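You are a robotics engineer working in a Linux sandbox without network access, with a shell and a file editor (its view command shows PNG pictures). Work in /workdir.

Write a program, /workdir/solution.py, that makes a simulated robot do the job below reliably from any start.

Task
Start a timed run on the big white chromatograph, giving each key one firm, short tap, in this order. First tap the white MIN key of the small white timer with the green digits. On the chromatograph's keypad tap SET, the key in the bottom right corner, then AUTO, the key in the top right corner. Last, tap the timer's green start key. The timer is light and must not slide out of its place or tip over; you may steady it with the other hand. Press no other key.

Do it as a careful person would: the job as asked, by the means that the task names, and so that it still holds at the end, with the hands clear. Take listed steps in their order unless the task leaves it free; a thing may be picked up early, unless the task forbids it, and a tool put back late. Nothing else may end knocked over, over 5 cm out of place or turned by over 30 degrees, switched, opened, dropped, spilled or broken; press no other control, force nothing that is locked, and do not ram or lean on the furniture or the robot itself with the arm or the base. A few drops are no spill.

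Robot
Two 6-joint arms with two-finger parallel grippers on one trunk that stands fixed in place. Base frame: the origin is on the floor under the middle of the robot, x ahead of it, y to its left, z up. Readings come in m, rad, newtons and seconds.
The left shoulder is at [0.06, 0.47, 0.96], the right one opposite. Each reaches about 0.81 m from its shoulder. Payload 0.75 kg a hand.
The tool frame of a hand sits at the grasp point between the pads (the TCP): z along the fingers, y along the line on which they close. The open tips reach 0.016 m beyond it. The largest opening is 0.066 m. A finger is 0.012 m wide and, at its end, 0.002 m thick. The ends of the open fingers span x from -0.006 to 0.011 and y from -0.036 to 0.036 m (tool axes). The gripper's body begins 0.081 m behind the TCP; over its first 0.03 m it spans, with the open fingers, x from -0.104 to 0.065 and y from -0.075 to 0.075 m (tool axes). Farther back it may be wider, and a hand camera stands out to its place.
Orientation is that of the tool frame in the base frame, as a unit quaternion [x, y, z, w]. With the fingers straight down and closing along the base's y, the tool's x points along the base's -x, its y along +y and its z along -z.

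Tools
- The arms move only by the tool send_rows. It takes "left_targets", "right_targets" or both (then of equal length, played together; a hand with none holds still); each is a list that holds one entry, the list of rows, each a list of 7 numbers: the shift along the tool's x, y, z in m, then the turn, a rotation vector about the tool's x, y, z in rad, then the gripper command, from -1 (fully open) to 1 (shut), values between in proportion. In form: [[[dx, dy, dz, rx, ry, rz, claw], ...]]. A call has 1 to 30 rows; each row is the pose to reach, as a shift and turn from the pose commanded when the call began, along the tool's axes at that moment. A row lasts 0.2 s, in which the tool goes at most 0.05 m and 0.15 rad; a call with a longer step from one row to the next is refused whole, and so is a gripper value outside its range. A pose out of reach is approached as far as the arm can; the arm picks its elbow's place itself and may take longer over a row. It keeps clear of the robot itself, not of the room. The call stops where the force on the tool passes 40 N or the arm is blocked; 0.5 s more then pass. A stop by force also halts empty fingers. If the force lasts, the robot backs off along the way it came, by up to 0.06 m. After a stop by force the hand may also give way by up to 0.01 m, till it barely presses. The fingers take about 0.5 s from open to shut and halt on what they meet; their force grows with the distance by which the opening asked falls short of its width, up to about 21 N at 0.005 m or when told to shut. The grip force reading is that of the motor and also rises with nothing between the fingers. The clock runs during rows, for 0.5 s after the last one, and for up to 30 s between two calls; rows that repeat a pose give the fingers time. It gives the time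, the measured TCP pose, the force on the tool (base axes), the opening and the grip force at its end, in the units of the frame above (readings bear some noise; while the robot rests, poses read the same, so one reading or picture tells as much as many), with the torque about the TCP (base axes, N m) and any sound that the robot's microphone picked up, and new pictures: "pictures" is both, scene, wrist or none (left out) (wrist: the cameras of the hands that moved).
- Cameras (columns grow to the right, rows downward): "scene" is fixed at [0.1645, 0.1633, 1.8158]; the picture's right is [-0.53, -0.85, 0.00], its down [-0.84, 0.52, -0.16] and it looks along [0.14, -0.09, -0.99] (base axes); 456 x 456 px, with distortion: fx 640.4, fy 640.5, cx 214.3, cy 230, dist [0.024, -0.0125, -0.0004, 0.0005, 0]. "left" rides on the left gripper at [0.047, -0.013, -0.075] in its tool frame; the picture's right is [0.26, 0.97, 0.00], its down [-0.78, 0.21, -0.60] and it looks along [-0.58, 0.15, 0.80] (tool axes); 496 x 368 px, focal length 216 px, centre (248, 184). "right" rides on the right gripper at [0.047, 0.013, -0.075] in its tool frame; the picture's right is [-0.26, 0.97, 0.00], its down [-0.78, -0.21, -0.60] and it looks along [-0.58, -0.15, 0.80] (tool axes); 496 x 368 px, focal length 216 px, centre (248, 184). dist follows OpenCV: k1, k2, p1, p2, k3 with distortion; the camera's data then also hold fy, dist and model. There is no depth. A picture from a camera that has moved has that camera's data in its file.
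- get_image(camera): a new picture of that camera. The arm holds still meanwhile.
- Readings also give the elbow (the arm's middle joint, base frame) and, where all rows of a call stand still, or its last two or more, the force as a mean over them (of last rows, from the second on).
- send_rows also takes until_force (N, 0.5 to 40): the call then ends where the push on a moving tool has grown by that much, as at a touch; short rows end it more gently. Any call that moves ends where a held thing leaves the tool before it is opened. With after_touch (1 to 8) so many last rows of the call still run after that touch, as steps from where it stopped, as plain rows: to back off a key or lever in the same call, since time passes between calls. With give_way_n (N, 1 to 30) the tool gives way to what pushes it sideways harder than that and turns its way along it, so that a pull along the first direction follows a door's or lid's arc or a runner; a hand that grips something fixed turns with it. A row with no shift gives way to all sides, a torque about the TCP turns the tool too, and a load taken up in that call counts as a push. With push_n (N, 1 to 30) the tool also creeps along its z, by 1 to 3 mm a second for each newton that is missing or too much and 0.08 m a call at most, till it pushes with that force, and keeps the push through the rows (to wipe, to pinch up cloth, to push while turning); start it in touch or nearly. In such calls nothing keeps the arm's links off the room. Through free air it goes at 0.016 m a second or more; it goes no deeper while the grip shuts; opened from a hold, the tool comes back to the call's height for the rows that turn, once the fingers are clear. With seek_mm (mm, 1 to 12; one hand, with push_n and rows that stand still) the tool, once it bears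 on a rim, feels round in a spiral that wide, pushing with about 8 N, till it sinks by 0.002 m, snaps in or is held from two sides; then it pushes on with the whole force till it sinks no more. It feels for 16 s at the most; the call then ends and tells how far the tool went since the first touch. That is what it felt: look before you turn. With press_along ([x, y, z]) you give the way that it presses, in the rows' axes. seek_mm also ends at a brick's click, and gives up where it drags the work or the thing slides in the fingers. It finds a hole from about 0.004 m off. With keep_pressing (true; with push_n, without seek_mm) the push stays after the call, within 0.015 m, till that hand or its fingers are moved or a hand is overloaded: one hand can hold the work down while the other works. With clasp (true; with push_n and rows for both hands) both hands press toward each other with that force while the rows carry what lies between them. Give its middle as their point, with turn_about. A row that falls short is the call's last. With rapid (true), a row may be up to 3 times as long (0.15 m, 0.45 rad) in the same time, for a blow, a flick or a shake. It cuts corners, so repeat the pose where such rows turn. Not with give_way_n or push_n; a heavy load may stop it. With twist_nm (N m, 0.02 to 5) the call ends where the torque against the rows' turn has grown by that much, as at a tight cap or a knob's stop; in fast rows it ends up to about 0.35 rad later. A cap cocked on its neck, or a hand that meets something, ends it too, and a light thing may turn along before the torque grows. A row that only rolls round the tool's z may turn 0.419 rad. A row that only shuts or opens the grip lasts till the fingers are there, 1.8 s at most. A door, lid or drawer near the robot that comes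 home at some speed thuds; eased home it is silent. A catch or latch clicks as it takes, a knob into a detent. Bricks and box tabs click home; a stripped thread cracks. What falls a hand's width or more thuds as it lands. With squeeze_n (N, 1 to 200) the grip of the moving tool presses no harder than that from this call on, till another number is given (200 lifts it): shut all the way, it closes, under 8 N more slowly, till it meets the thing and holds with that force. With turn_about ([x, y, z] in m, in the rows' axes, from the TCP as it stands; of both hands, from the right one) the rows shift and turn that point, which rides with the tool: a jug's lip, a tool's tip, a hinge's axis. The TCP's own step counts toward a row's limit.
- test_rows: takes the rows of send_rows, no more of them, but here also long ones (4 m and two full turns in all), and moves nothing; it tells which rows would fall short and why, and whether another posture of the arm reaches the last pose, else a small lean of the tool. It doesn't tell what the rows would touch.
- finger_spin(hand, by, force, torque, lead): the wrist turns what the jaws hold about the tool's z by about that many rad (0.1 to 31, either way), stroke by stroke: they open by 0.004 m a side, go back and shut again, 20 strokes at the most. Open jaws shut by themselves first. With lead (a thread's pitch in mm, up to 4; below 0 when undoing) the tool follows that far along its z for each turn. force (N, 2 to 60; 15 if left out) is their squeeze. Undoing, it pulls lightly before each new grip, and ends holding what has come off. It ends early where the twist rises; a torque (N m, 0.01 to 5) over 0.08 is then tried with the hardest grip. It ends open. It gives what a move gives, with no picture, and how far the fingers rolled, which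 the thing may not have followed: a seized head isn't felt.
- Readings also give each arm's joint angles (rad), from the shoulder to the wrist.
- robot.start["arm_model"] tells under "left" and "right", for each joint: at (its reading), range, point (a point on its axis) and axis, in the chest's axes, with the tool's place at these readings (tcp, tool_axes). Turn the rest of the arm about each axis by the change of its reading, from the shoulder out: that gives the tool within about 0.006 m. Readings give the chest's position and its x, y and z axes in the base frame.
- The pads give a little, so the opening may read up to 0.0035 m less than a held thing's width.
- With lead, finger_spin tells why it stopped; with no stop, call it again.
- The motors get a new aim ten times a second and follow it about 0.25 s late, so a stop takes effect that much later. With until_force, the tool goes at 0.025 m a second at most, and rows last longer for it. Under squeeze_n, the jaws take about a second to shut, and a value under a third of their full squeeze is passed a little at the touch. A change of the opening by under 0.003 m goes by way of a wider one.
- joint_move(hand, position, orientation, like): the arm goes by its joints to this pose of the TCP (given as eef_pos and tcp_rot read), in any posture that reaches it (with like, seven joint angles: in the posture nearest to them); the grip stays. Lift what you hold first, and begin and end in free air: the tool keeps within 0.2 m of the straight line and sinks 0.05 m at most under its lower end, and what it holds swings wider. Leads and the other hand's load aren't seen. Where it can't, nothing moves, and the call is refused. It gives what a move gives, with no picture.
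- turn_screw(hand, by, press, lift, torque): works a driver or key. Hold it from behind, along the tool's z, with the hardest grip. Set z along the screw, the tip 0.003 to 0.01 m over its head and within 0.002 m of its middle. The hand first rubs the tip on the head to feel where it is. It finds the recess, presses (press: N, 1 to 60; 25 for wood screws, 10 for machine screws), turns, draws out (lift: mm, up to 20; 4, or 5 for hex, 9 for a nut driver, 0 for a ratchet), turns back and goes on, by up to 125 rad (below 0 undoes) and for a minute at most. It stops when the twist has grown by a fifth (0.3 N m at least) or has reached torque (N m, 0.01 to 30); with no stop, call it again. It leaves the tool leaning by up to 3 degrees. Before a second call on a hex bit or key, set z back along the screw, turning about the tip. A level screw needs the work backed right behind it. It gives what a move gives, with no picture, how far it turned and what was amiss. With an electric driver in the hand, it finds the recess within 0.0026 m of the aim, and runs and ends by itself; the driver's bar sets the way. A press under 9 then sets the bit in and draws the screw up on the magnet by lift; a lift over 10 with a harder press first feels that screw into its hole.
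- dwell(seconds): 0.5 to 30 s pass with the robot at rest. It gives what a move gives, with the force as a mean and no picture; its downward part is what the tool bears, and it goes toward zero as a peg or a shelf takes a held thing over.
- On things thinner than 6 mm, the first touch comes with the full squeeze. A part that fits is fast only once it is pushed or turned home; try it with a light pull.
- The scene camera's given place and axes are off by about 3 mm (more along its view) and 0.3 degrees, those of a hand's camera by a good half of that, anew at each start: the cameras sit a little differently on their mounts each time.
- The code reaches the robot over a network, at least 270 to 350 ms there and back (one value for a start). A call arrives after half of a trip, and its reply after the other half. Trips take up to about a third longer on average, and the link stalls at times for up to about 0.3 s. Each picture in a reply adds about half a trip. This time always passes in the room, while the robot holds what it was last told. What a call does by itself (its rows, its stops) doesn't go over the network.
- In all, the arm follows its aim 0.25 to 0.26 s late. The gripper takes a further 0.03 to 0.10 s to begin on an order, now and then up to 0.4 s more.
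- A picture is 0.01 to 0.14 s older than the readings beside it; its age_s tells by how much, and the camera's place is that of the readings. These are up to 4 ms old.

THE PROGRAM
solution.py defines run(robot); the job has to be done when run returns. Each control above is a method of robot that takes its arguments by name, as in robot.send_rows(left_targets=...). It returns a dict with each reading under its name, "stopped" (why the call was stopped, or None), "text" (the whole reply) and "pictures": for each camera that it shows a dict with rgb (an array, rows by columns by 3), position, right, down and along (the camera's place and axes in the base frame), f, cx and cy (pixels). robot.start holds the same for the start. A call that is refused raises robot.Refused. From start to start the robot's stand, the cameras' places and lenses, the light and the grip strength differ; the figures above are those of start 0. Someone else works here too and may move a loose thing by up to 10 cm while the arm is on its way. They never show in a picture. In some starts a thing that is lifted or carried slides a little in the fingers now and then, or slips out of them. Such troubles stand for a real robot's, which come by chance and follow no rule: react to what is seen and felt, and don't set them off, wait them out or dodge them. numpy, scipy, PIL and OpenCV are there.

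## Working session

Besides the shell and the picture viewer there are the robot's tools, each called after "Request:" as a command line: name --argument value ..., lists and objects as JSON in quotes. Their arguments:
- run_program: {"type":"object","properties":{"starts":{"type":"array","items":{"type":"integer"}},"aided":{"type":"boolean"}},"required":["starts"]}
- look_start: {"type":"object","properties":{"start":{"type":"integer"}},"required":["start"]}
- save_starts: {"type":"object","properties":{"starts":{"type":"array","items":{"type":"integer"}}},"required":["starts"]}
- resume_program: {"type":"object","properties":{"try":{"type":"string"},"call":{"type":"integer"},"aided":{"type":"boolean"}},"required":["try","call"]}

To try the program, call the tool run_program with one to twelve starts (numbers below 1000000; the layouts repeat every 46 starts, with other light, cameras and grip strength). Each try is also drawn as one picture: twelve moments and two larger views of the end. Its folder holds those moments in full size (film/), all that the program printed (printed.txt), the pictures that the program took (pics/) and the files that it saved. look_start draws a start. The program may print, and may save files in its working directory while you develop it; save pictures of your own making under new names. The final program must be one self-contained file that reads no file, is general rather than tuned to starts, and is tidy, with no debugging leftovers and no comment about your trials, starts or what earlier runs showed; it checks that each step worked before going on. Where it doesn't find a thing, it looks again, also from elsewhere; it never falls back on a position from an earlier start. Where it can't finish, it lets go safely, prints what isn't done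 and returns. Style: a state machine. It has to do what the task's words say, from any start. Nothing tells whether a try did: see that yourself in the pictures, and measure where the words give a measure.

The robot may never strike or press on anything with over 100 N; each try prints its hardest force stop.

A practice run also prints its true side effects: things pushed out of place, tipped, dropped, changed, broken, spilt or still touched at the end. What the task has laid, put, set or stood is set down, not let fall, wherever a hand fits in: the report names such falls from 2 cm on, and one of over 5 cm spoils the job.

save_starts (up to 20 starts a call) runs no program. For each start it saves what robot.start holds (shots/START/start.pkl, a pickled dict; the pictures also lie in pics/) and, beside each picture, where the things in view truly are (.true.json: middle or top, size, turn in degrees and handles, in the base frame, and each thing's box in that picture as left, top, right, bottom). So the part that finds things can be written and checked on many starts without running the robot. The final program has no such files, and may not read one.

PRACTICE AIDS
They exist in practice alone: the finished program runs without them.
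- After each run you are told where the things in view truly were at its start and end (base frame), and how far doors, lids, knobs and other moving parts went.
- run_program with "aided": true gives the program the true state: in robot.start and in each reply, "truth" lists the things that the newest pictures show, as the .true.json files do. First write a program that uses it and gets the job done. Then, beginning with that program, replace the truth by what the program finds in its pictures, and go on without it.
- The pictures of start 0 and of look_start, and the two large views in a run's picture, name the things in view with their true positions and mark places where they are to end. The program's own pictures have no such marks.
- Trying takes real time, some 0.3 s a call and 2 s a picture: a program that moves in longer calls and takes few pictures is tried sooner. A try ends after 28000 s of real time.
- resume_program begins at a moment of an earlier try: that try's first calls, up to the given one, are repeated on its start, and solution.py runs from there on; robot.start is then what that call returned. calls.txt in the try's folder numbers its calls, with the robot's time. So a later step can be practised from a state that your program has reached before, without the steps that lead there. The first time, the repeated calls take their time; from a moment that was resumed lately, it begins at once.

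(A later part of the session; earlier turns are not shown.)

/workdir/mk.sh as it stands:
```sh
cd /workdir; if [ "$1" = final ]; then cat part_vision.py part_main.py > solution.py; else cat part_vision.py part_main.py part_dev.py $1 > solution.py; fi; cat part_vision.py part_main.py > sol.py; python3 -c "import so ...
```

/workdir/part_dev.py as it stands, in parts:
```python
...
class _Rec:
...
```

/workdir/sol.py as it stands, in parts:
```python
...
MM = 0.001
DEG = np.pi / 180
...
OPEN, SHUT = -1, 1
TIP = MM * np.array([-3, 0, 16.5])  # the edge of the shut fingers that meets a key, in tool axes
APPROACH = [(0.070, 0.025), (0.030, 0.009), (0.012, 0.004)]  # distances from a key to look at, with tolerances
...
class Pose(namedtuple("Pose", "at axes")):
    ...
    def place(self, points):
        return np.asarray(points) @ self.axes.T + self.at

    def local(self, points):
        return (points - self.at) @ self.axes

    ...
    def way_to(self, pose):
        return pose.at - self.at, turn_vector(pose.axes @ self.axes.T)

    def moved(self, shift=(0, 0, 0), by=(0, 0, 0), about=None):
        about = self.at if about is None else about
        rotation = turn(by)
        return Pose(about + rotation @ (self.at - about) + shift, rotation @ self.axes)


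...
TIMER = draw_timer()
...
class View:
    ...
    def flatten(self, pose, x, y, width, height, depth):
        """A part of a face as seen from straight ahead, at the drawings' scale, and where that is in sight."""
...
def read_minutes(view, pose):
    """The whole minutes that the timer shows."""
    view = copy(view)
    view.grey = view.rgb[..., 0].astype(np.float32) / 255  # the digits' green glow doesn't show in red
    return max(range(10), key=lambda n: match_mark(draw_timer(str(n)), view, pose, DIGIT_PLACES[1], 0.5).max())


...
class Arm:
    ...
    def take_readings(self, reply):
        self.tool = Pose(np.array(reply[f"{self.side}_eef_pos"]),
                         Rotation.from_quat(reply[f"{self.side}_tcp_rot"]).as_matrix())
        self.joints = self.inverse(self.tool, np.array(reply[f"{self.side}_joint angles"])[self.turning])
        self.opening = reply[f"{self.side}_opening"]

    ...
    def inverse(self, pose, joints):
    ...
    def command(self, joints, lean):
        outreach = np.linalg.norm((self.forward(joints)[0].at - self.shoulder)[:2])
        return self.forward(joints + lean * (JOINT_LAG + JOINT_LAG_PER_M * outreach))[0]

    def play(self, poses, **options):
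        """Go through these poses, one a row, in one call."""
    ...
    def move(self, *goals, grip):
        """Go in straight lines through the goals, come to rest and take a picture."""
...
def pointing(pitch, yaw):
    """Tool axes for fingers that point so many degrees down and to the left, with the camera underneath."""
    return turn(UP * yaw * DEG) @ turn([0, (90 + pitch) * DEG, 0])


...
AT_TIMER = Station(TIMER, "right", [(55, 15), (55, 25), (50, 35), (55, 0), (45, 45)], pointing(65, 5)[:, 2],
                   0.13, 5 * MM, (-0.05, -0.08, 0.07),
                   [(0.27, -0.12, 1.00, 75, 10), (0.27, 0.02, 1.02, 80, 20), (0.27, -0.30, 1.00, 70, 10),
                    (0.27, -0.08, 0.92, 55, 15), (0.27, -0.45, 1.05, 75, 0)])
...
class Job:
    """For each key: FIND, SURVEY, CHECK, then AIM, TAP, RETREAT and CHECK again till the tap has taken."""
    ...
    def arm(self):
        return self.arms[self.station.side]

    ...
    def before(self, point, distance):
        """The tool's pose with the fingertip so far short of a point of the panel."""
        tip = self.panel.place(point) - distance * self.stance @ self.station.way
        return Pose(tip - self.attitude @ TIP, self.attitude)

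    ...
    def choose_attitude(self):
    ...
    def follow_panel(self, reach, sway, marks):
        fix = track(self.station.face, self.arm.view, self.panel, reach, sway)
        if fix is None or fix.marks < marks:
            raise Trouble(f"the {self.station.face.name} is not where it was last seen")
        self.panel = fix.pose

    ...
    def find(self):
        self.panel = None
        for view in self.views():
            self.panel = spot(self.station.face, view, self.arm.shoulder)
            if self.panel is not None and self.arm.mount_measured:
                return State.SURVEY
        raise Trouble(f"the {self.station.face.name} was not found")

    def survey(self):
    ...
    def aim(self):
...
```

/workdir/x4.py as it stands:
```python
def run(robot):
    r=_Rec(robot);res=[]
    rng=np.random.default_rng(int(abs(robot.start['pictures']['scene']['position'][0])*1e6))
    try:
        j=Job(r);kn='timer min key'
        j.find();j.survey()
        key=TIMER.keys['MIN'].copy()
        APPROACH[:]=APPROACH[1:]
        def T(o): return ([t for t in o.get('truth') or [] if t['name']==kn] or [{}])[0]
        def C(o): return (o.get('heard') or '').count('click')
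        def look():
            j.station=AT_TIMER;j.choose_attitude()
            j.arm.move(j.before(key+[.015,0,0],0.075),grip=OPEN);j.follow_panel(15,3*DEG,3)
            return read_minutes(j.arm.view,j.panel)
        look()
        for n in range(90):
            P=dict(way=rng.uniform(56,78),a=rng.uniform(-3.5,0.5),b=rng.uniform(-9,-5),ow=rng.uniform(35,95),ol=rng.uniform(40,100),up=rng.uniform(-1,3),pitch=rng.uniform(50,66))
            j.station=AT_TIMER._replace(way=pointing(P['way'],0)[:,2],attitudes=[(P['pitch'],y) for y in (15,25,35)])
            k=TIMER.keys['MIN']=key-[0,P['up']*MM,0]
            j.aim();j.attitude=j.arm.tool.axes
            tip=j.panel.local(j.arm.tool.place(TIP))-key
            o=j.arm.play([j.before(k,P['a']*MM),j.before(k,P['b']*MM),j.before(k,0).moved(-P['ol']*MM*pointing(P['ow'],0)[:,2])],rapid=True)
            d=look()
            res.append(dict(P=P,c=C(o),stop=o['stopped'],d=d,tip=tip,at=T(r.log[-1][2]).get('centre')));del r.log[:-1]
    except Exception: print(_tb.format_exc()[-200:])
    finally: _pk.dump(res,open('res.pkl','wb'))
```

```bash
cd /workdir && cat > tmp/d.py <<'EOF'
import pickle,sys,glob,numpy as np
np.set_printoptions(precision=1,suppress=True)
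for f in sorted(glob.glob(f'runs/{sys.argv[1]}_*/res.pkl')):
    R=pickle.load(open(f,'rb'));d0=0
    for i,r in enumerate(R):
        inc=(r['d']-d0)%10;d0=r['d']
        if inc>1 or r['stop']: print(f[14:-8],i,'c',r['c'],'inc',inc,'S' if r['stop'] else ' ',' '.join('%s=%.1f'%kv for kv in r['P'].items()))
EOF
python3 tmp/d.py 016
```

```text
10 16 c 2 inc 2   way=69.2 a=0.4 b=-6.9 ow=40.4 ol=41.8 up=-0.4 pitch=53.8
10 24 c 0 inc 1 S way=71.1 a=-1.5 b=-5.9 ow=92.9 ol=99.5 up=-0.6 pitch=60.3
10 69 c 0 inc 0 S way=57.0 a=-1.6 b=-5.9 ow=70.9 ol=95.4 up=1.3 pitch=63.9
10 85 c 2 inc 2   way=70.6 a=-1.8 b=-8.0 ow=41.8 ol=58.6 up=0.9 pitch=63.0
11 4 c 2 inc 2   way=71.2 a=-1.3 b=-7.8 ow=73.6 ol=71.0 up=2.7 pitch=60.5
11 72 c 3 inc 2   way=75.7 a=-1.8 b=-5.9 ow=47.2 ol=96.0 up=-0.4 pitch=53.5
6 11 c 0 inc 0 S way=67.6 a=-0.0 b=-6.9 ow=79.8 ol=98.8 up=-0.6 pitch=60.3
6 18 c 2 inc 2   way=57.1 a=-3.5 b=-8.7 ow=74.4 ol=49.8 up=2.2 pitch=61.0
6 33 c 1 inc 2   way=64.3 a=-0.9 b=-7.7 ow=90.2 ol=65.6 up=1.6 pitch=59.2
6 36 c 1 inc 1 S way=62.3 a=-3.0 b=-7.9 ow=80.7 ol=92.1 up=0.8 pitch=63.5
6 59 c 1 inc 2   way=60.9 a=-2.0 b=-7.2 ow=94.6 ol=69.5 up=1.9 pitch=64.1
6 65 c 2 inc 1 S way=60.7 a=-1.6 b=-7.0 ow=58.4 ol=93.5 up=1.4 pitch=61.8
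6 66 c 1 inc 1 S way=65.8 a=-0.4 b=-7.1 ow=56.2 ol=92.6 up=0.4 pitch=64.8
6 88 c 0 inc 1 S way=66.9 a=-2.4 b=-6.9 ow=84.3 ol=98.9 up=-0.8 pitch=59.4
7 10 c 2 inc 1 S way=74.1 a=0.2 b=-7.6 ow=73.6 ol=86.2 up=0.3 pitch=65.1
7 21 c 1 inc 1 S way=59.9 a=-1.3 b=-6.0 ow=67.8 ol=91.0 up=2.5 pitch=63.9
7 33 c 1 inc 1 S way=57.7 a=-1.0 b=-6.2 ow=84.4 ol=86.7 up=-0.1 pitch=65.9
7 46 c 2 inc 3   way=71.6 a=-3.4 b=-5.3 ow=58.9 ol=94.7 up=-0.7 pitch=52.9
7 47 c 1 inc 9   way=76.8 a=-2.5 b=-6.3 ow=79.9 ol=40.3 up=0.4 pitch=61.7
7 80 c 0 inc 0 S way=74.0 a=-0.5 b=-5.8 ow=84.5 ol=87.7 up=-0.5 pitch=64.7
8 10 c 2 inc 2   way=75.7 a=-1.4 b=-8.8 ow=88.1 ol=41.0 up=-0.5 pitch=65.2
8 54 c 3 inc 2   way=75.9 a=-0.6 b=-8.7 ow=67.3 ol=41.0 up=2.3 pitch=65.5
9 4 c 2 inc 2   way=58.5 a=-2.5 b=-8.5 ow=59.6 ol=41.2 up=-0.8 pitch=63.0
9 7 c 1 inc 2   way=69.6 a=-3.1 b=-5.7 ow=82.5 ol=51.0 up=0.2 pitch=57.5
9 17 c 0 inc 1 S way=57.6 a=-2.1 b=-6.4 ow=86.3 ol=97.7 up=-0.6 pitch=63.0
9 26 c 1 inc 1 S way=62.4 a=-1.2 b=-7.7 ow=77.2 ol=94.6 up=1.4 pitch=62.4
9 62 c 1 inc 2   way=76.3 a=-0.1 b=-5.9 ow=94.4 ol=56.6 up=0.0 pitch=56.9
9 87 c 0 inc 2   way=67.7 a=-0.6 b=-8.5 ow=86.8 ol=47.5 up=-0.4 pitch=51.8
```

```bash
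cd /workdir && cat > x5.py <<'EOF'

def play2(self, poses, scales, **options):
    joints, lean = self.joints, self.lean
    origin = self.command(joints, lean)
    rows = []
    for pose,sc in zip(poses,scales):
        step = self.inverse(pose, joints) - joints
        joints, lean = joints + step, np.where(np.abs(step) > 2e-4, np.sign(step), lean)
        shift, by = origin.way_to(self.command(joints, lean*sc))
        rows.append([*(shift @ origin.axes).tolist(), *(by @ origin.axes).tolist(), self.grip])
    reply = self.robot.send_rows(**{f"{self.side}_targets": [rows]}, **options)
    self.lean = np.zeros(6) if reply["stopped"] else lean
    self.take_readings(reply)
    return reply

def run(robot):
    r=_Rec(robot);res=[]
    rng=np.random.default_rng(int(abs(robot.start['pictures']['scene']['position'][0])*1e6))
    try:
        j=Job(r);kn='timer min key'
        j.find();j.survey()
        key=TIMER.keys['MIN'].copy()
        APPROACH[:]=APPROACH[1:]
        def T(o): return ([t for t in o.get('truth') or [] if t['name']==kn] or [{}])[0]
        def C(o): return (o.get('heard') or '').count('click')
        def look():
            j.station=AT_TIMER;j.choose_attitude()
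            j.arm.move(j.before(key+[.015,0,0],0.075),grip=OPEN);j.follow_panel(15,3*DEG,3)
            v=copy(j.arm.view);v.grey=v.rgb[...,0].astype(np.float32)/255
            return read_minutes(j.arm.view,j.panel),v.flatten(j.panel,0,-20,44,18,0)[0]
        look()
        for n in range(80):
            P=dict(way=rng.uniform(56,72),a=rng.uniform(-4,2),b=rng.uniform(-7,-3.5),sl=rng.uniform(-.9,1),ow=rng.uniform(35,80),ol=rng.uniform(50,78),oy=rng.uniform(-20,40),wy=rng.uniform(-20,30))
            j.station=AT_TIMER._replace(way=pointing(P['way'],P['wy'])[:,2])
            k=TIMER.keys['MIN']=key-[0,1.5*MM,0]
            j.aim();j.attitude=j.arm.tool.axes
            tip=j.panel.local(j.arm.tool.place(TIP))-key
            o=play2(j.arm,[j.before(k,P['a']*MM),j.before(k,P['b']*MM),j.before(k,P['b']*MM),j.before(k,0).moved(-P['ol']*MM*pointing(P['ow'],P['oy'])[:,2])],[1,1,np.array([1,P['sl'],1,1,1,1]),1],rapid=True)
            d,im=look()
            res.append(dict(P=P,c=C(o),stop=o['stopped'],d=d,im=im,tip=tip,at=T(r.log[-1][2]).get('centre')));del r.log[:-1]
    except Exception: print(_tb.format_exc()[-200:])
    finally: _pk.dump(res,open('res.pkl','wb'))
EOF
sh mk.sh x5.py
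```

```text
(no output)
```

Request:
run_program --starts '[12,13,14,15]' --aided true

```text
start 12: the program ran to its end; ended at 669 s after 330 calls; force stops 0; side effects: none; picture: runs/017_start12/film.png
truly, at the start (base frame, m): timer min key middle [0.501, 0.0, 0.738], slid to -0.0 (shut 0.0, open 0.002); auto key on the white chromatograph middle [0.432, 0.188, 1.017], slid to -0.0 (shut 0.0, open 0.002); timer start key middle [0.501, -0.03, 0.738], slid to -0.0 (shut 0.0, open 0.002); start key on the white chromatograph middle [0.432, 0.28, 1.017], slid to -0.0 (shut 0.0, open 0.002); stop key on the white chromatograph middle [0.432, 0.234, 1.017], slid to -0.0 (shut 0.0, open 0.002); wash vial middle [0.505, 0.2, 1.223], turned -91.0 degrees; heat key on the white chromatograph middle [0.432, 0.28, 0.981], slid to -0.0 (shut 0.0, open 0.002); sampler carousel middle [0.54, 0.235, 1.214], turned to 0.0 degrees (shut 0.0, open 360.0); cool key on the white chromatograph middle [0.432, 0.234, 0.981], slid to -0.0 (shut 0.0, open 0.002); disc tray middle [0.502, -0.573, 1.04], slid to 0.0 (shut 0.0, open 0.145); ignite key on the white chromatograph middle [0.432, 0.188, 0.981], slid to -0.0 (shut 0.0, open 0.002); seven key on the white chromatograph middle [0.432, 0.28, 0.945], slid to -0.0 (shut 0.0, open 0.002); eight key on the white chromatograph middle [0.432, 0.234, 0.945], slid to -0.0 (shut 0.0, open 0.002); nine key on the white chromatograph middle [0.432, 0.188, 0.945], slid to -0.0 (shut 0.0, open 0.002); four key on the white chromatograph middle [0.432, 0.28, 0.909], slid to -0.0 (shut 0.0, open 0.002); five key on the white chromatograph middle [0.432, 0.234, 0.909], slid to -0.0 (shut 0.0, open 0.002)
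truly, at the end (base frame, m): timer min key middle [0.509, 0.012, 0.738], slid to -0.0 (shut 0.0, open 0.002); auto key on the white chromatograph middle [0.432, 0.188, 1.017], slid to -0.0 (shut 0.0, open 0.002); timer start key middle [0.503, -0.018, 0.738], slid to -0.0 (shut 0.0, open 0.002); timer clear key middle [0.497, -0.047, 0.738], slid to -0.0 (shut 0.0, open 0.002); bench timer middle [0.526, -0.022, 0.737], turned -101.0 degrees; left alt key on the keyboard middle [0.609, 0.025, 0.728], slid to -0.0 (shut 0.0, open 0.003); space key on the keyboard middle [0.606, -0.059, 0.728], slid to -0.0 (shut 0.0, open 0.003); left fn key on the keyboard middle [0.61, 0.051, 0.728], slid to -0.0 (shut 0.0, open 0.003); c key on the keyboard middle [0.629, -0.004, 0.728], slid to -0.0 (shut 0.0, open 0.003); v key on the keyboard middle [0.628, -0.024, 0.728], slid to -0.0 (shut 0.0, open 0.003); x key on the keyboard middle [0.629, 0.017, 0.728], slid to -0.0 (shut 0.0, open 0.003); b key on the keyboard middle [0.627, -0.045, 0.728], slid to -0.0 (shut 0.0, open 0.003); left ctrl key on the keyboard middle [0.611, 0.079, 0.728], slid to -0.0 (shut 0.0, open 0.003); z key on the keyboard middle [0.63, 0.037, 0.728], slid to -0.0 (shut 0.0, open 0.003); n key on the keyboard middle [0.627, -0.065, 0.728], slid to -0.0 (shut 0.0, open 0.003); m key on the keyboard middle [0.626, -0.085, 0.728], slid to -0.0 (shut 0.0, open 0.003)
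truly, parts that move: timer min key slides from 0 (shut) to 2 (open) mm: -0 at the start, -0 to -0 on the way, -0 at the end; auto key on the white chromatograph slides from 0 (shut) to 2 (open) mm: -0 at the start, -0 to -0 on the way, -0 at the end; timer start key slides from 0 (shut) to 2 (open) mm: -0 at the start, -0 to -0 on the way, -0 at the end; start key on the white chromatograph slides from 0 (shut) to 2 (open) mm: -0 at the start, -0 to -0 on the way, -0 at the end; stop key on the white chromatograph slides from 0 (shut) to 2 (open) mm: -0 at the start, -0 to -0 on the way, -0 at the end; heat key on the white chromatograph slides from 0 (shut) to 2 (open) mm: -0 at the start, -0 to -0 on the way, -0 at the end; sampler carousel turns from 0 (shut) to 360 (open) degrees: 0 at the start, 0 to 0 on the way, 0 at the end; cool key on the white chromatograph slides from 0 (shut) to 2 (open) mm: -0 at the start, -0 to -0 on the way, -0 at the end

start 13: the program ran to its end; ended at 667 s after 326 calls; force stops 0; side effects: none; picture: runs/017_start13/film.png
truly, at the start (base frame, m): timer min key middle [0.551, -0.05, 0.738], slid to -0.0 (shut 0.0, open 0.002); set key on the white chromatograph middle [0.482, 0.138, 0.837], slid to -0.0 (shut 0.0, open 0.002); auto key on the white chromatograph middle [0.482, 0.138, 1.017], slid to -0.0 (shut 0.0, open 0.002); timer start key middle [0.551, -0.08, 0.738], slid to -0.0 (shut 0.0, open 0.002); stop key on the white chromatograph middle [0.482, 0.184, 1.017], slid to -0.0 (shut 0.0, open 0.002); start key on the white chromatograph middle [0.482, 0.23, 1.017], slid to -0.0 (shut 0.0, open 0.002); cool key on the white chromatograph middle [0.482, 0.184, 0.981], slid to -0.0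 (shut 0.0, open 0.002); heat key on the white chromatograph middle [0.482, 0.23, 0.981], slid to -0.0 (shut 0.0, open 0.002); ignite key on the white chromatograph middle [0.482, 0.138, 0.981], slid to -0.0 (shut 0.0, open 0.002); eight key on the white chromatograph middle [0.482, 0.184, 0.945], slid to -0.0 (shut 0.0, open 0.002); seven key on the white chromatograph middle [0.482, 0.23, 0.945], slid to -0.0 (shut 0.0, open 0.002); nine key on the white chromatograph middle [0.482, 0.138, 0.945], slid to -0.0 (shut 0.0, open 0.002); five key on the white chromatograph middle [0.482, 0.184, 0.909], slid to -0.0 (shut 0.0, open 0.002); four key on the white chromatograph middle [0.482, 0.23, 0.909], slid to -0.0 (shut 0.0, open 0.002); six key on the white chromatograph middle [0.482, 0.138, 0.909], slid to -0.0 (shut 0.0, open 0.002); two key on the white chromatograph middle [0.482, 0.184, 0.873], slid to -0.0 (shut 0.0, open 0.002)
truly, at the end (base frame, m): timer min key middle [0.564, -0.03, 0.738], slid to -0.0 (shut 0.0, open 0.002); set key on the white chromatograph middle [0.482, 0.138, 0.837], slid to -0.0 (shut 0.0, open 0.002); auto key on the white chromatograph middle [0.482, 0.138, 1.017], slid to -0.0 (shut 0.0, open 0.002); timer start key middle [0.554, -0.058, 0.738], slid to -0.0 (shut 0.0, open 0.002); timer clear key middle [0.545, -0.087, 0.738], slid to -0.0 (shut 0.0, open 0.002); bench timer middle [0.577, -0.066, 0.737], turned -109.0 degrees; left alt key on the keyboard middle [0.665, -0.024, 0.728], slid to -0.0 (shut 0.0, open 0.003); left fn key on the keyboard middle [0.666, 0.001, 0.728], slid to -0.0 (shut 0.0, open 0.003); space key on the keyboard middle [0.661, -0.109, 0.728], slid to -0.0 (shut 0.0, open 0.003); left ctrl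 key on the keyboard middle [0.668, 0.029, 0.728], slid to -0.0 (shut 0.0, open 0.003); three key on the white chromatograph middle [0.482, 0.138, 0.873], slid to -0.0 (shut 0.0, open 0.002); c key on the keyboard middle [0.684, -0.053, 0.728], slid to -0.0 (shut 0.0, open 0.003); x key on the keyboard middle [0.685, -0.033, 0.728], slid to -0.0 (shut 0.0, open 0.003); v key on the keyboard middle [0.683, -0.074, 0.728], slid to -0.0 (shut 0.0, open 0.003); z key on the keyboard middle [0.686, -0.013, 0.728], slid to -0.0 (shut 0.0, open 0.003); b key on the keyboard middle [0.683, -0.094, 0.728], slid to -0.0 (shut 0.0, open 0.003)
truly, parts that move: timer min key slides from 0 (shut) to 2 (open) mm: -0 at the start, -0 to -0 on the way, -0 at the end; set key on the white chromatograph slides from 0 (shut) to 2 (open) mm: -0 at the start, -0 to -0 on the way, -0 at the end; auto key on the white chromatograph slides from 0 (shut) to 2 (open) mm: -0 at the start, -0 to -0 on the way, -0 at the end; timer start key slides from 0 (shut) to 2 (open) mm: -0 at the start, -0 to -0 on the way, -0 at the end; stop key on the white chromatograph slides from 0 (shut) to 2 (open) mm: -0 at the start, -0 to -0 on the way, -0 at the end; start key on the white chromatograph slides from 0 (shut) to 2 (open) mm: -0 at the start, -0 to -0 on the way, -0 at the end; cool key on the white chromatograph slides from 0 (shut) to 2 (open) mm: -0 at the start, -0 to -0 on the way, -0 at the end; heat key on the white chromatograph slides from 0 (shut) to 2 (open) mm: -0 at the start, -0 to -0 on the way, -0 at the end

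start 14: the program ran to its end; ended at 658 s after 329 calls; force stops 0; side effects: none; picture: runs/017_start14/film.png
truly, at the start (base frame, m): timer min key middle [0.501, -0.05, 0.738], slid to -0.0 (shut 0.0, open 0.002); set key on the white chromatograph middle [0.432, 0.138, 0.837], slid to -0.0 (shut 0.0, open 0.002); auto key on the white chromatograph middle [0.432, 0.138, 1.017], slid to -0.0 (shut 0.0, open 0.002); timer start key middle [0.501, -0.08, 0.738], slid to -0.0 (shut 0.0, open 0.002); stop key on the white chromatograph middle [0.432, 0.184, 1.017], slid to -0.0 (shut 0.0, open 0.002); start key on the white chromatograph middle [0.432, 0.23, 1.017], slid to -0.0 (shut 0.0, open 0.002); cool key on the white chromatograph middle [0.432, 0.184, 0.981], slid to -0.0 (shut 0.0, open 0.002); ignite key on the white chromatograph middle [0.432, 0.138, 0.981], slid to -0.0 (shut 0.0, open 0.002); wash vial middle [0.505, 0.15, 1.223], turned -91.0 degrees; heat key on the white chromatograph middle [0.432, 0.23, 0.981], slid to -0.0 (shut 0.0, open 0.002); eight key on the white chromatograph middle [0.432, 0.184, 0.945], slid to -0.0 (shut 0.0, open 0.002); nine key on the white chromatograph middle [0.432, 0.138, 0.945], slid to -0.0 (shut 0.0, open 0.002); sampler carousel middle [0.54, 0.185, 1.214], turned to 0.0 degrees (shut 0.0, open 360.0); seven key on the white chromatograph middle [0.432, 0.23, 0.945], slid to -0.0 (shut 0.0, open 0.002); five key on the white chromatograph middle [0.432, 0.184, 0.909], slid to -0.0 (shut 0.0, open 0.002); six key on the white chromatograph middle [0.432, 0.138, 0.909], slid to -0.0 (shut 0.0, open 0.002)
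truly, at the end (base frame, m): timer min key middle [0.518, -0.026, 0.738], slid to -0.0 (shut 0.0, open 0.002); set key on the white chromatograph middle [0.432, 0.138, 0.837], slid to -0.0 (shut 0.0, open 0.002); auto key on the white chromatograph middle [0.432, 0.138, 1.017], slid to -0.0 (shut 0.0, open 0.002); timer start key middle [0.506, -0.054, 0.738], slid to -0.0 (shut 0.0, open 0.002); timer clear key middle [0.494, -0.081, 0.738], slid to -0.0 (shut 0.0, open 0.002); bench timer middle [0.528, -0.064, 0.737], turned -114.0 degrees; left alt key on the keyboard middle [0.62, -0.024, 0.728], slid to -0.0 (shut 0.0, open 0.003); left fn key on the keyboard middle [0.622, 0.001, 0.728], slid to -0.0 (shut 0.0, open 0.003); space key on the keyboard middle [0.616, -0.109, 0.728], slid to -0.0 (shut 0.0, open 0.003); left ctrl key on the keyboard middle [0.623, 0.029, 0.728], slid to -0.0 (shut 0.0, open 0.003); stop key on the white chromatograph middle [0.432, 0.184, 1.017], slid to -0.0 (shut 0.0, open 0.002); c key on the keyboard middle [0.639, -0.054, 0.728], slid to -0.0 (shut 0.0, open 0.003); x key on the keyboard middle [0.64, -0.033, 0.728], slid to -0.0 (shut 0.0, open 0.003); v key on the keyboard middle [0.638, -0.074, 0.728], slid to -0.0 (shut 0.0, open 0.003); z key on the keyboard middle [0.641, -0.013, 0.728], slid to -0.0 (shut 0.0, open 0.003); three key on the white chromatograph middle [0.432, 0.138, 0.873], slid to -0.0 (shut 0.0, open 0.002)
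truly, parts that move: timer min key slides from 0 (shut) to 2 (open) mm: -0 at the start, -0 to -0 on the way, -0 at the end; set key on the white chromatograph slides from 0 (shut) to 2 (open) mm: -0 at the start, -0 to -0 on the way, -0 at the end; auto key on the white chromatograph slides from 0 (shut) to 2 (open) mm: -0 at the start, -0 to -0 on the way, -0 at the end; timer start key slides from 0 (shut) to 2 (open) mm: -0 at the start, -0 to -0 on the way, -0 at the end; stop key on the white chromatograph slides from 0 (shut) to 2 (open) mm: -0 at the start, -0 to -0 on the way, -0 at the end; start key on the white chromatograph slides from 0 (shut) to 2 (open) mm: -0 at the start, -0 to -0 on the way, -0 at the end; cool key on the white chromatograph slides from 0 (shut) to 2 (open) mm: -0 at the start, -0 to -0 on the way, -0 at the end; ignite key on the white chromatograph slides from 0 (shut) to 2 (open) mm: -0 at the start, -0 to -0 on the way, -0 at the end

start 15: the program ran to its end; ended at 657 s after 322 calls; force stops 0; side effects: none; picture: runs/017_start15/film.png
truly, at the start (base frame, m): timer min key middle [0.501, 0.0, 0.738], slid to -0.0 (shut 0.0, open 0.002); set key on the white chromatograph middle [0.432, 0.188, 0.837], slid to -0.0 (shut 0.0, open 0.002); auto key on the white chromatograph middle [0.432, 0.188, 1.017], slid to -0.0 (shut 0.0, open 0.002); timer start key middle [0.501, -0.03, 0.738], slid to -0.0 (shut 0.0, open 0.002); start key on the white chromatograph middle [0.432, 0.28, 1.017], slid to -0.0 (shut 0.0, open 0.002); stop key on the white chromatograph middle [0.432, 0.234, 1.017], slid to -0.0 (shut 0.0, open 0.002); heat key on the white chromatograph middle [0.432, 0.28, 0.981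], slid to -0.0 (shut 0.0, open 0.002); cool key on the white chromatograph middle [0.432, 0.234, 0.981], slid to -0.0 (shut 0.0, open 0.002); ignite key on the white chromatograph middle [0.432, 0.188, 0.981], slid to -0.0 (shut 0.0, open 0.002); seven key on the white chromatograph middle [0.432, 0.28, 0.945], slid to -0.0 (shut 0.0, open 0.002); eight key on the white chromatograph middle [0.432, 0.234, 0.945], slid to -0.0 (shut 0.0, open 0.002); nine key on the white chromatograph middle [0.432, 0.188, 0.945], slid to -0.0 (shut 0.0, open 0.002); sampler carousel middle [0.54, 0.235, 1.214], turned to 0.0 degrees (shut 0.0, open 360.0); four key on the white chromatograph middle [0.432, 0.28, 0.909], slid to -0.0 (shut 0.0, open 0.002); five key on the white chromatograph middle [0.432, 0.234, 0.909], slid to -0.0 (shut 0.0, open 0.002); disc tray middle [0.502, -0.573, 1.04], slid to 0.0 (shut 0.0, open 0.145)
truly, at the end (base frame, m): timer min key middle [0.51, 0.011, 0.738], slid to -0.0 (shut 0.0, open 0.002); set key on the white chromatograph middle [0.432, 0.188, 0.837], slid to -0.0 (shut 0.0, open 0.002); auto key on the white chromatograph middle [0.432, 0.188, 1.017], slid to -0.0 (shut 0.0, open 0.002); timer start key middle [0.505, -0.019, 0.738], slid to -0.0 (shut 0.0, open 0.002); timer clear key middle [0.501, -0.049, 0.738], slid to -0.0 (shut 0.0, open 0.002); bench timer middle [0.529, -0.023, 0.737], turned -99.0 degrees; start key on the white chromatograph middle [0.432, 0.28, 1.017], slid to -0.0 (shut 0.0, open 0.002); stop key on the white chromatograph middle [0.432, 0.234, 1.017], slid to -0.0 (shut 0.0, open 0.002); left alt key on the keyboard middle [0.61, 0.025, 0.728], slid to -0.0 (shut 0.0, open 0.003); space key on the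 keyboard middle [0.607, -0.059, 0.728], slid to -0.0 (shut 0.0, open 0.003); heat key on the white chromatograph middle [0.432, 0.28, 0.981], slid to -0.0 (shut 0.0, open 0.002); left fn key on the keyboard middle [0.611, 0.051, 0.728], slid to -0.0 (shut 0.0, open 0.003); cool key on the white chromatograph middle [0.432, 0.234, 0.981], slid to -0.0 (shut 0.0, open 0.002); c key on the keyboard middle [0.629, -0.003, 0.728], slid to -0.0 (shut 0.0, open 0.003); v key on the keyboard middle [0.629, -0.024, 0.728], slid to -0.0 (shut 0.0, open 0.003); x key on the keyboard middle [0.63, 0.017, 0.728], slid to -0.0 (shut 0.0, open 0.003)
truly, parts that move: timer min key slides from 0 (shut) to 2 (open) mm: -0 at the start, -0 to -0 on the way, -0 at the end; set key on the white chromatograph slides from 0 (shut) to 2 (open) mm: -0 at the start, -0 to -0 on the way, -0 at the end; auto key on the white chromatograph slides from 0 (shut) to 2 (open) mm: -0 at the start, -0 to -0 on the way, -0 at the end; timer start key slides from 0 (shut) to 2 (open) mm: -0 at the start, -0 to -0 on the way, -0 at the end; start key on the white chromatograph slides from 0 (shut) to 2 (open) mm: -0 at the start, -0 to -0 on the way, -0 at the end; stop key on the white chromatograph slides from 0 (shut) to 2 (open) mm: -0 at the start, -0 to -0 on the way, -0 at the end; heat key on the white chromatograph slides from 0 (shut) to 2 (open) mm: -0 at the start, -0 to -0 on the way, -0 at the end; cool key on the white chromatograph slides from 0 (shut) to 2 (open) mm: -0 at the start, -0 to -0 on the way, -0 at the end
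```

```bash
cd /workdir && python3 res4.py 017; python3 tmp/d.py 017
```

```text
017_start12 80 clicks [ 3 17 19 28 13] counts [ 1 68 11] stops 0 x [0, 3, 4, 4, 5, 6, 6, 6]
017_start13 80 clicks [ 2 16 23 29 10] counts [ 0 70 10] stops 0 x [0, 2, 3, 5, 5, 7, 8, 9]
017_start14 80 clicks [ 0 12 30 19 19] counts [ 0 70  8  1  0  0  0  0  0  1] stops 0 x [0, 3, 4, 5, 8, 11, 13, 14]
017_start15 80 clicks [ 2 11 29 32  6] counts [ 0 71  8  1] stops 0 x [0, 4, 5, 5, 6, 7, 7, 8]
miss 1/320 0:-9.36(1.81) way:-0.50(1.31) a:+1.80(1.41) b:+0.86(1.00) sl:-0.32(1.30) ow:-0.51(1.24) ol:+0.05(1.19) oy:-0.71(1.22) wy:+0.63(1.24) n:-1.81(1.43)
2click 257/319 0:+2.05(0.22) way:+0.39(0.17) a:+0.33(0.19) b:-0.26(0.17) sl:+0.42(0.18) ow:-0.70(0.18) ol:-0.26(0.17) oy:+0.83(0.19) wy:+0.22(0.18) n:+0.99(0.19)
2count 40/319 0:-2.37(0.23) way:-0.03(0.18) a:+0.44(0.19) b:+0.80(0.20) sl:-0.32(0.19) ow:+0.15(0.19) ol:-0.53(0.19) oy:+0.10(0.19) wy:+0.23(0.19) n:+0.28(0.19)
way 58.3: m1 c59 d12 | 62.7: m0 c64 d9 | 66.7: m0 c64 d8 | 70.3: m0 c70 d11
a -3.2: m0 c62 d6 | -1.7: m0 c58 d9 | -0.1: m0 c65 d9 | 1.3: m1 c72 d16
b -6.5: m0 c66 d3 | -5.7: m0 c62 d6 | -4.9: m1 c66 d13 | -4.0: m0 c63 d18
sl -0.6: m0 c61 d10 | -0.1: m1 c61 d13 | 0.3: m0 c63 d9 | 0.8: m0 c72 d8
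ow 40.1: m0 c72 d10 | 50.4: m1 c68 d9 | 61.6: m0 c62 d11 | 73.6: m0 c55 d10
ol 53.4: m0 c68 d16 | 60.0: m0 c66 d12 | 67.2: m1 c64 d7 | 74.3: m0 c59 d5
oy -13.4: m0 c52 d8 | 2.3: m1 c65 d8 | 20.0: m0 c67 d15 | 34.3: m0 c73 d9
wy -13.6: m0 c62 d9 | -0.8: m0 c60 d5 | 11.3: m0 c67 d14 | 23.4: m1 c68 d12
n 9.9: m1 c47 d10 | 29.6: m0 c67 d5 | 49.4: m0 c68 d8 | 69.1: m0 c75 d17
12 2 c 1 inc 2   way=56.6 a=0.4 b=-5.1 sl=-0.2 ow=47.2 ol=60.8 oy=31.7 wy=3.4
12 9 c 3 inc 2   way=65.8 a=1.7 b=-3.7 sl=-0.1 ow=63.3 ol=70.0 oy=37.7 wy=10.3
12 11 c 3 inc 2   way=68.1 a=-3.5 b=-5.2 sl=-0.1 ow=41.2 ol=72.8 oy=36.9 wy=-0.5
12 15 c 4 inc 2   way=60.7 a=-0.6 b=-4.0 sl=1.0 ow=70.5 ol=54.3 oy=35.6 wy=-2.8
12 47 c 2 inc 2   way=58.7 a=1.7 b=-4.3 sl=0.3 ow=50.1 ol=61.8 oy=-15.4 wy=-10.0
12 64 c 4 inc 2   way=57.8 a=-0.1 b=-4.9 sl=-0.9 ow=53.1 ol=54.6 oy=39.3 wy=-8.7
12 66 c 3 inc 2   way=67.6 a=-0.4 b=-3.7 sl=-0.6 ow=38.0 ol=62.0 oy=-3.5 wy=26.9
12 67 c 4 inc 2   way=58.6 a=-3.2 b=-4.9 sl=-0.7 ow=62.3 ol=54.0 oy=6.4 wy=6.1
12 69 c 4 inc 2   way=64.2 a=-2.7 b=-4.7 sl=0.7 ow=78.9 ol=62.5 oy=36.5 wy=15.0
12 71 c 3 inc 2   way=70.3 a=1.1 b=-4.4 sl=0.2 ow=74.9 ol=71.1 oy=17.1 wy=27.6
12 72 c 3 inc 2   way=70.4 a=1.1 b=-5.8 sl=-0.0 ow=60.7 ol=55.9 oy=19.4 wy=23.3
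13 15 c 3 inc 2   way=71.1 a=-1.5 b=-4.6 sl=-0.2 ow=76.3 ol=67.0 oy=35.1 wy=15.8
13 17 c 2 inc 2   way=70.5 a=-1.8 b=-3.8 sl=0.3 ow=74.3 ol=64.5 oy=20.3 wy=4.5
13 30 c 3 inc 2   way=71.4 a=-1.5 b=-4.1 sl=0.4 ow=75.1 ol=69.5 oy=24.2 wy=-16.0
13 34 c 3 inc 2   way=69.6 a=-1.4 b=-4.1 sl=0.1 ow=77.4 ol=52.8 oy=28.5 wy=-7.8
13 53 c 3 inc 2   way=71.7 a=0.2 b=-6.1 sl=0.9 ow=59.8 ol=52.0 oy=4.9 wy=19.7
13 55 c 2 inc 2   way=57.8 a=-0.2 b=-6.0 sl=-0.6 ow=45.5 ol=75.8 oy=1.1 wy=20.3
13 60 c 3 inc 2   way=71.2 a=0.7 b=-6.7 sl=-0.8 ow=67.2 ol=51.6 oy=-8.5 wy=26.0
13 71 c 3 inc 2   way=65.8 a=-3.8 b=-4.6 sl=-0.8 ow=49.2 ol=54.5 oy=13.8 wy=-19.0
13 73 c 3 inc 2   way=59.9 a=1.7 b=-4.3 sl=-0.3 ow=39.0 ol=64.0 oy=-0.5 wy=12.5
13 74 c 3 inc 2   way=60.6 a=-1.5 b=-5.4 sl=0.1 ow=40.7 ol=72.8 oy=-2.3 wy=-12.0
14 35 c 4 inc 3   way=70.0 a=1.0 b=-4.4 sl=0.7 ow=42.7 ol=52.5 oy=24.7 wy=17.9
14 36 c 1 inc 9   way=57.9 a=-3.2 b=-5.6 sl=0.5 ow=78.8 ol=62.0 oy=-12.7 wy=10.4
14 50 c 3 inc 2   way=58.1 a=-2.3 b=-4.7 sl=0.5 ow=67.2 ol=53.5 oy=28.1 wy=23.3
14 52 c 3 inc 2   way=61.7 a=-1.1 b=-3.9 sl=0.5 ow=57.2 ol=73.2 oy=4.7 wy=22.8
14 57 c 4 inc 2   way=68.3 a=1.6 b=-6.8 sl=-0.1 ow=39.1 ol=50.5 oy=13.3 wy=16.9
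14 67 c 4 inc 2   way=66.7 a=1.7 b=-5.3 sl=0.2 ow=43.9 ol=59.8 oy=15.7 wy=5.3
14 68 c 4 inc 2   way=64.8 a=-2.3 b=-5.1 sl=-0.5 ow=57.1 ol=58.0 oy=-13.4 wy=5.9
14 72 c 4 inc 2   way=71.4 a=1.7 b=-5.6 sl=-0.5 ow=45.7 ol=52.1 oy=21.6 wy=8.6
14 76 c 3 inc 2   way=62.4 a=1.2 b=-3.8 sl=0.1 ow=73.2 ol=57.6 oy=14.6 wy=28.3
14 77 c 4 inc 2   way=56.3 a=-0.4 b=-4.1 sl=-0.1 ow=45.4 ol=59.8 oy=-8.1 wy=15.6
15 2 c 3 inc 2   way=66.1 a=0.3 b=-4.2 sl=-0.0 ow=44.7 ol=69.5 oy=29.3 wy=-11.5
15 9 c 3 inc 2   way=56.5 a=0.7 b=-3.6 sl=-0.1 ow=50.5 ol=62.7 oy=31.4 wy=13.7
15 16 c 3 inc 2   way=63.0 a=-3.4 b=-3.7 sl=0.5 ow=66.2 ol=67.9 oy=-15.6 wy=-19.5
15 19 c 3 inc 3   way=66.2 a=-0.7 b=-5.0 sl=-0.5 ow=55.3 ol=51.0 oy=-9.3 wy=16.1
15 23 c 2 inc 2   way=58.6 a=-2.2 b=-3.5 sl=0.9 ow=60.5 ol=56.0 oy=28.5 wy=16.1
15 47 c 3 inc 2   way=64.0 a=1.2 b=-3.6 sl=0.4 ow=69.2 ol=55.6 oy=27.2 wy=12.9
15 50 c 2 inc 2   way=69.4 a=1.1 b=-4.0 sl=-0.6 ow=38.4 ol=51.4 oy=21.0 wy=-9.1
15 63 c 3 inc 2   way=61.3 a=2.0 b=-6.3 sl=-0.2 ow=38.8 ol=63.0 oy=-6.3 wy=7.4
15 79 c 3 inc 2   way=61.5 a=1.7 b=-4.9 sl=0.9 ow=59.4 ol=57.2 oy=-12.2 wy=19.9
```

```bash
cd /workdir && python3 - <<'EOF'
import pickle,glob,numpy as np
T=np.zeros((5,4),int)
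for f in sorted(glob.glob('runs/016_*/res.pkl')):
    d0=0
    for r in pickle.load(open(f,'rb')):
        inc=(r['d']-d0)%10;d0=r['d'];T[r['c'],min(inc,3)]+=1
print(T)
s=open('x5.py').read()
s=s.replace("P=dict(way=rng.uniform(56,72),a=rng.uniform(-4,2),b=rng.uniform(-7,-3.5),sl=rng.uniform(-.9,1),ow=rng.uniform(35,80),ol=rng.uniform(50,78),oy=rng.uniform(-20,40),wy=rng.uniform(-20,30))",
"P=dict(way=rng.uniform(54,70),a=rng.uniform(-4,0),b=rng.uniform(-9.5,-6),ow=rng.uniform(52,80),ol=rng.uniform(62,80),oy=rng.uniform(-60,5),wy=rng.uniform(-35,15))")
s=s.replace("o=play2(j.arm,[j.before(k,P['a']*MM),j.before(k,P['b']*MM),j.before(k,P['b']*MM),","o=j.arm.play([j.before(k,P['a']*MM),j.before(k,P['b']*MM),").replace(",[1,1,np.array([1,P['sl'],1,1,1,1]),1]","")
open('x6.py','w').write(s)
EOF
sh mk.sh x6.py; grep -n "arm.play(\[j" x6.py
```

```text
[[ 60  37   1   0]
 [  2 207   4   1]
 [  0 195   6   1]
 [  0  24   2   0]
 [  0   0   0   0]]
38:            o=j.arm.play([j.before(k,P['a']*MM),j.before(k,P['b']*MM),j.before(k,0).moved(-P['ol']*MM*pointing(P['ow'],P['oy'])[:,2])],rapid=True)
```

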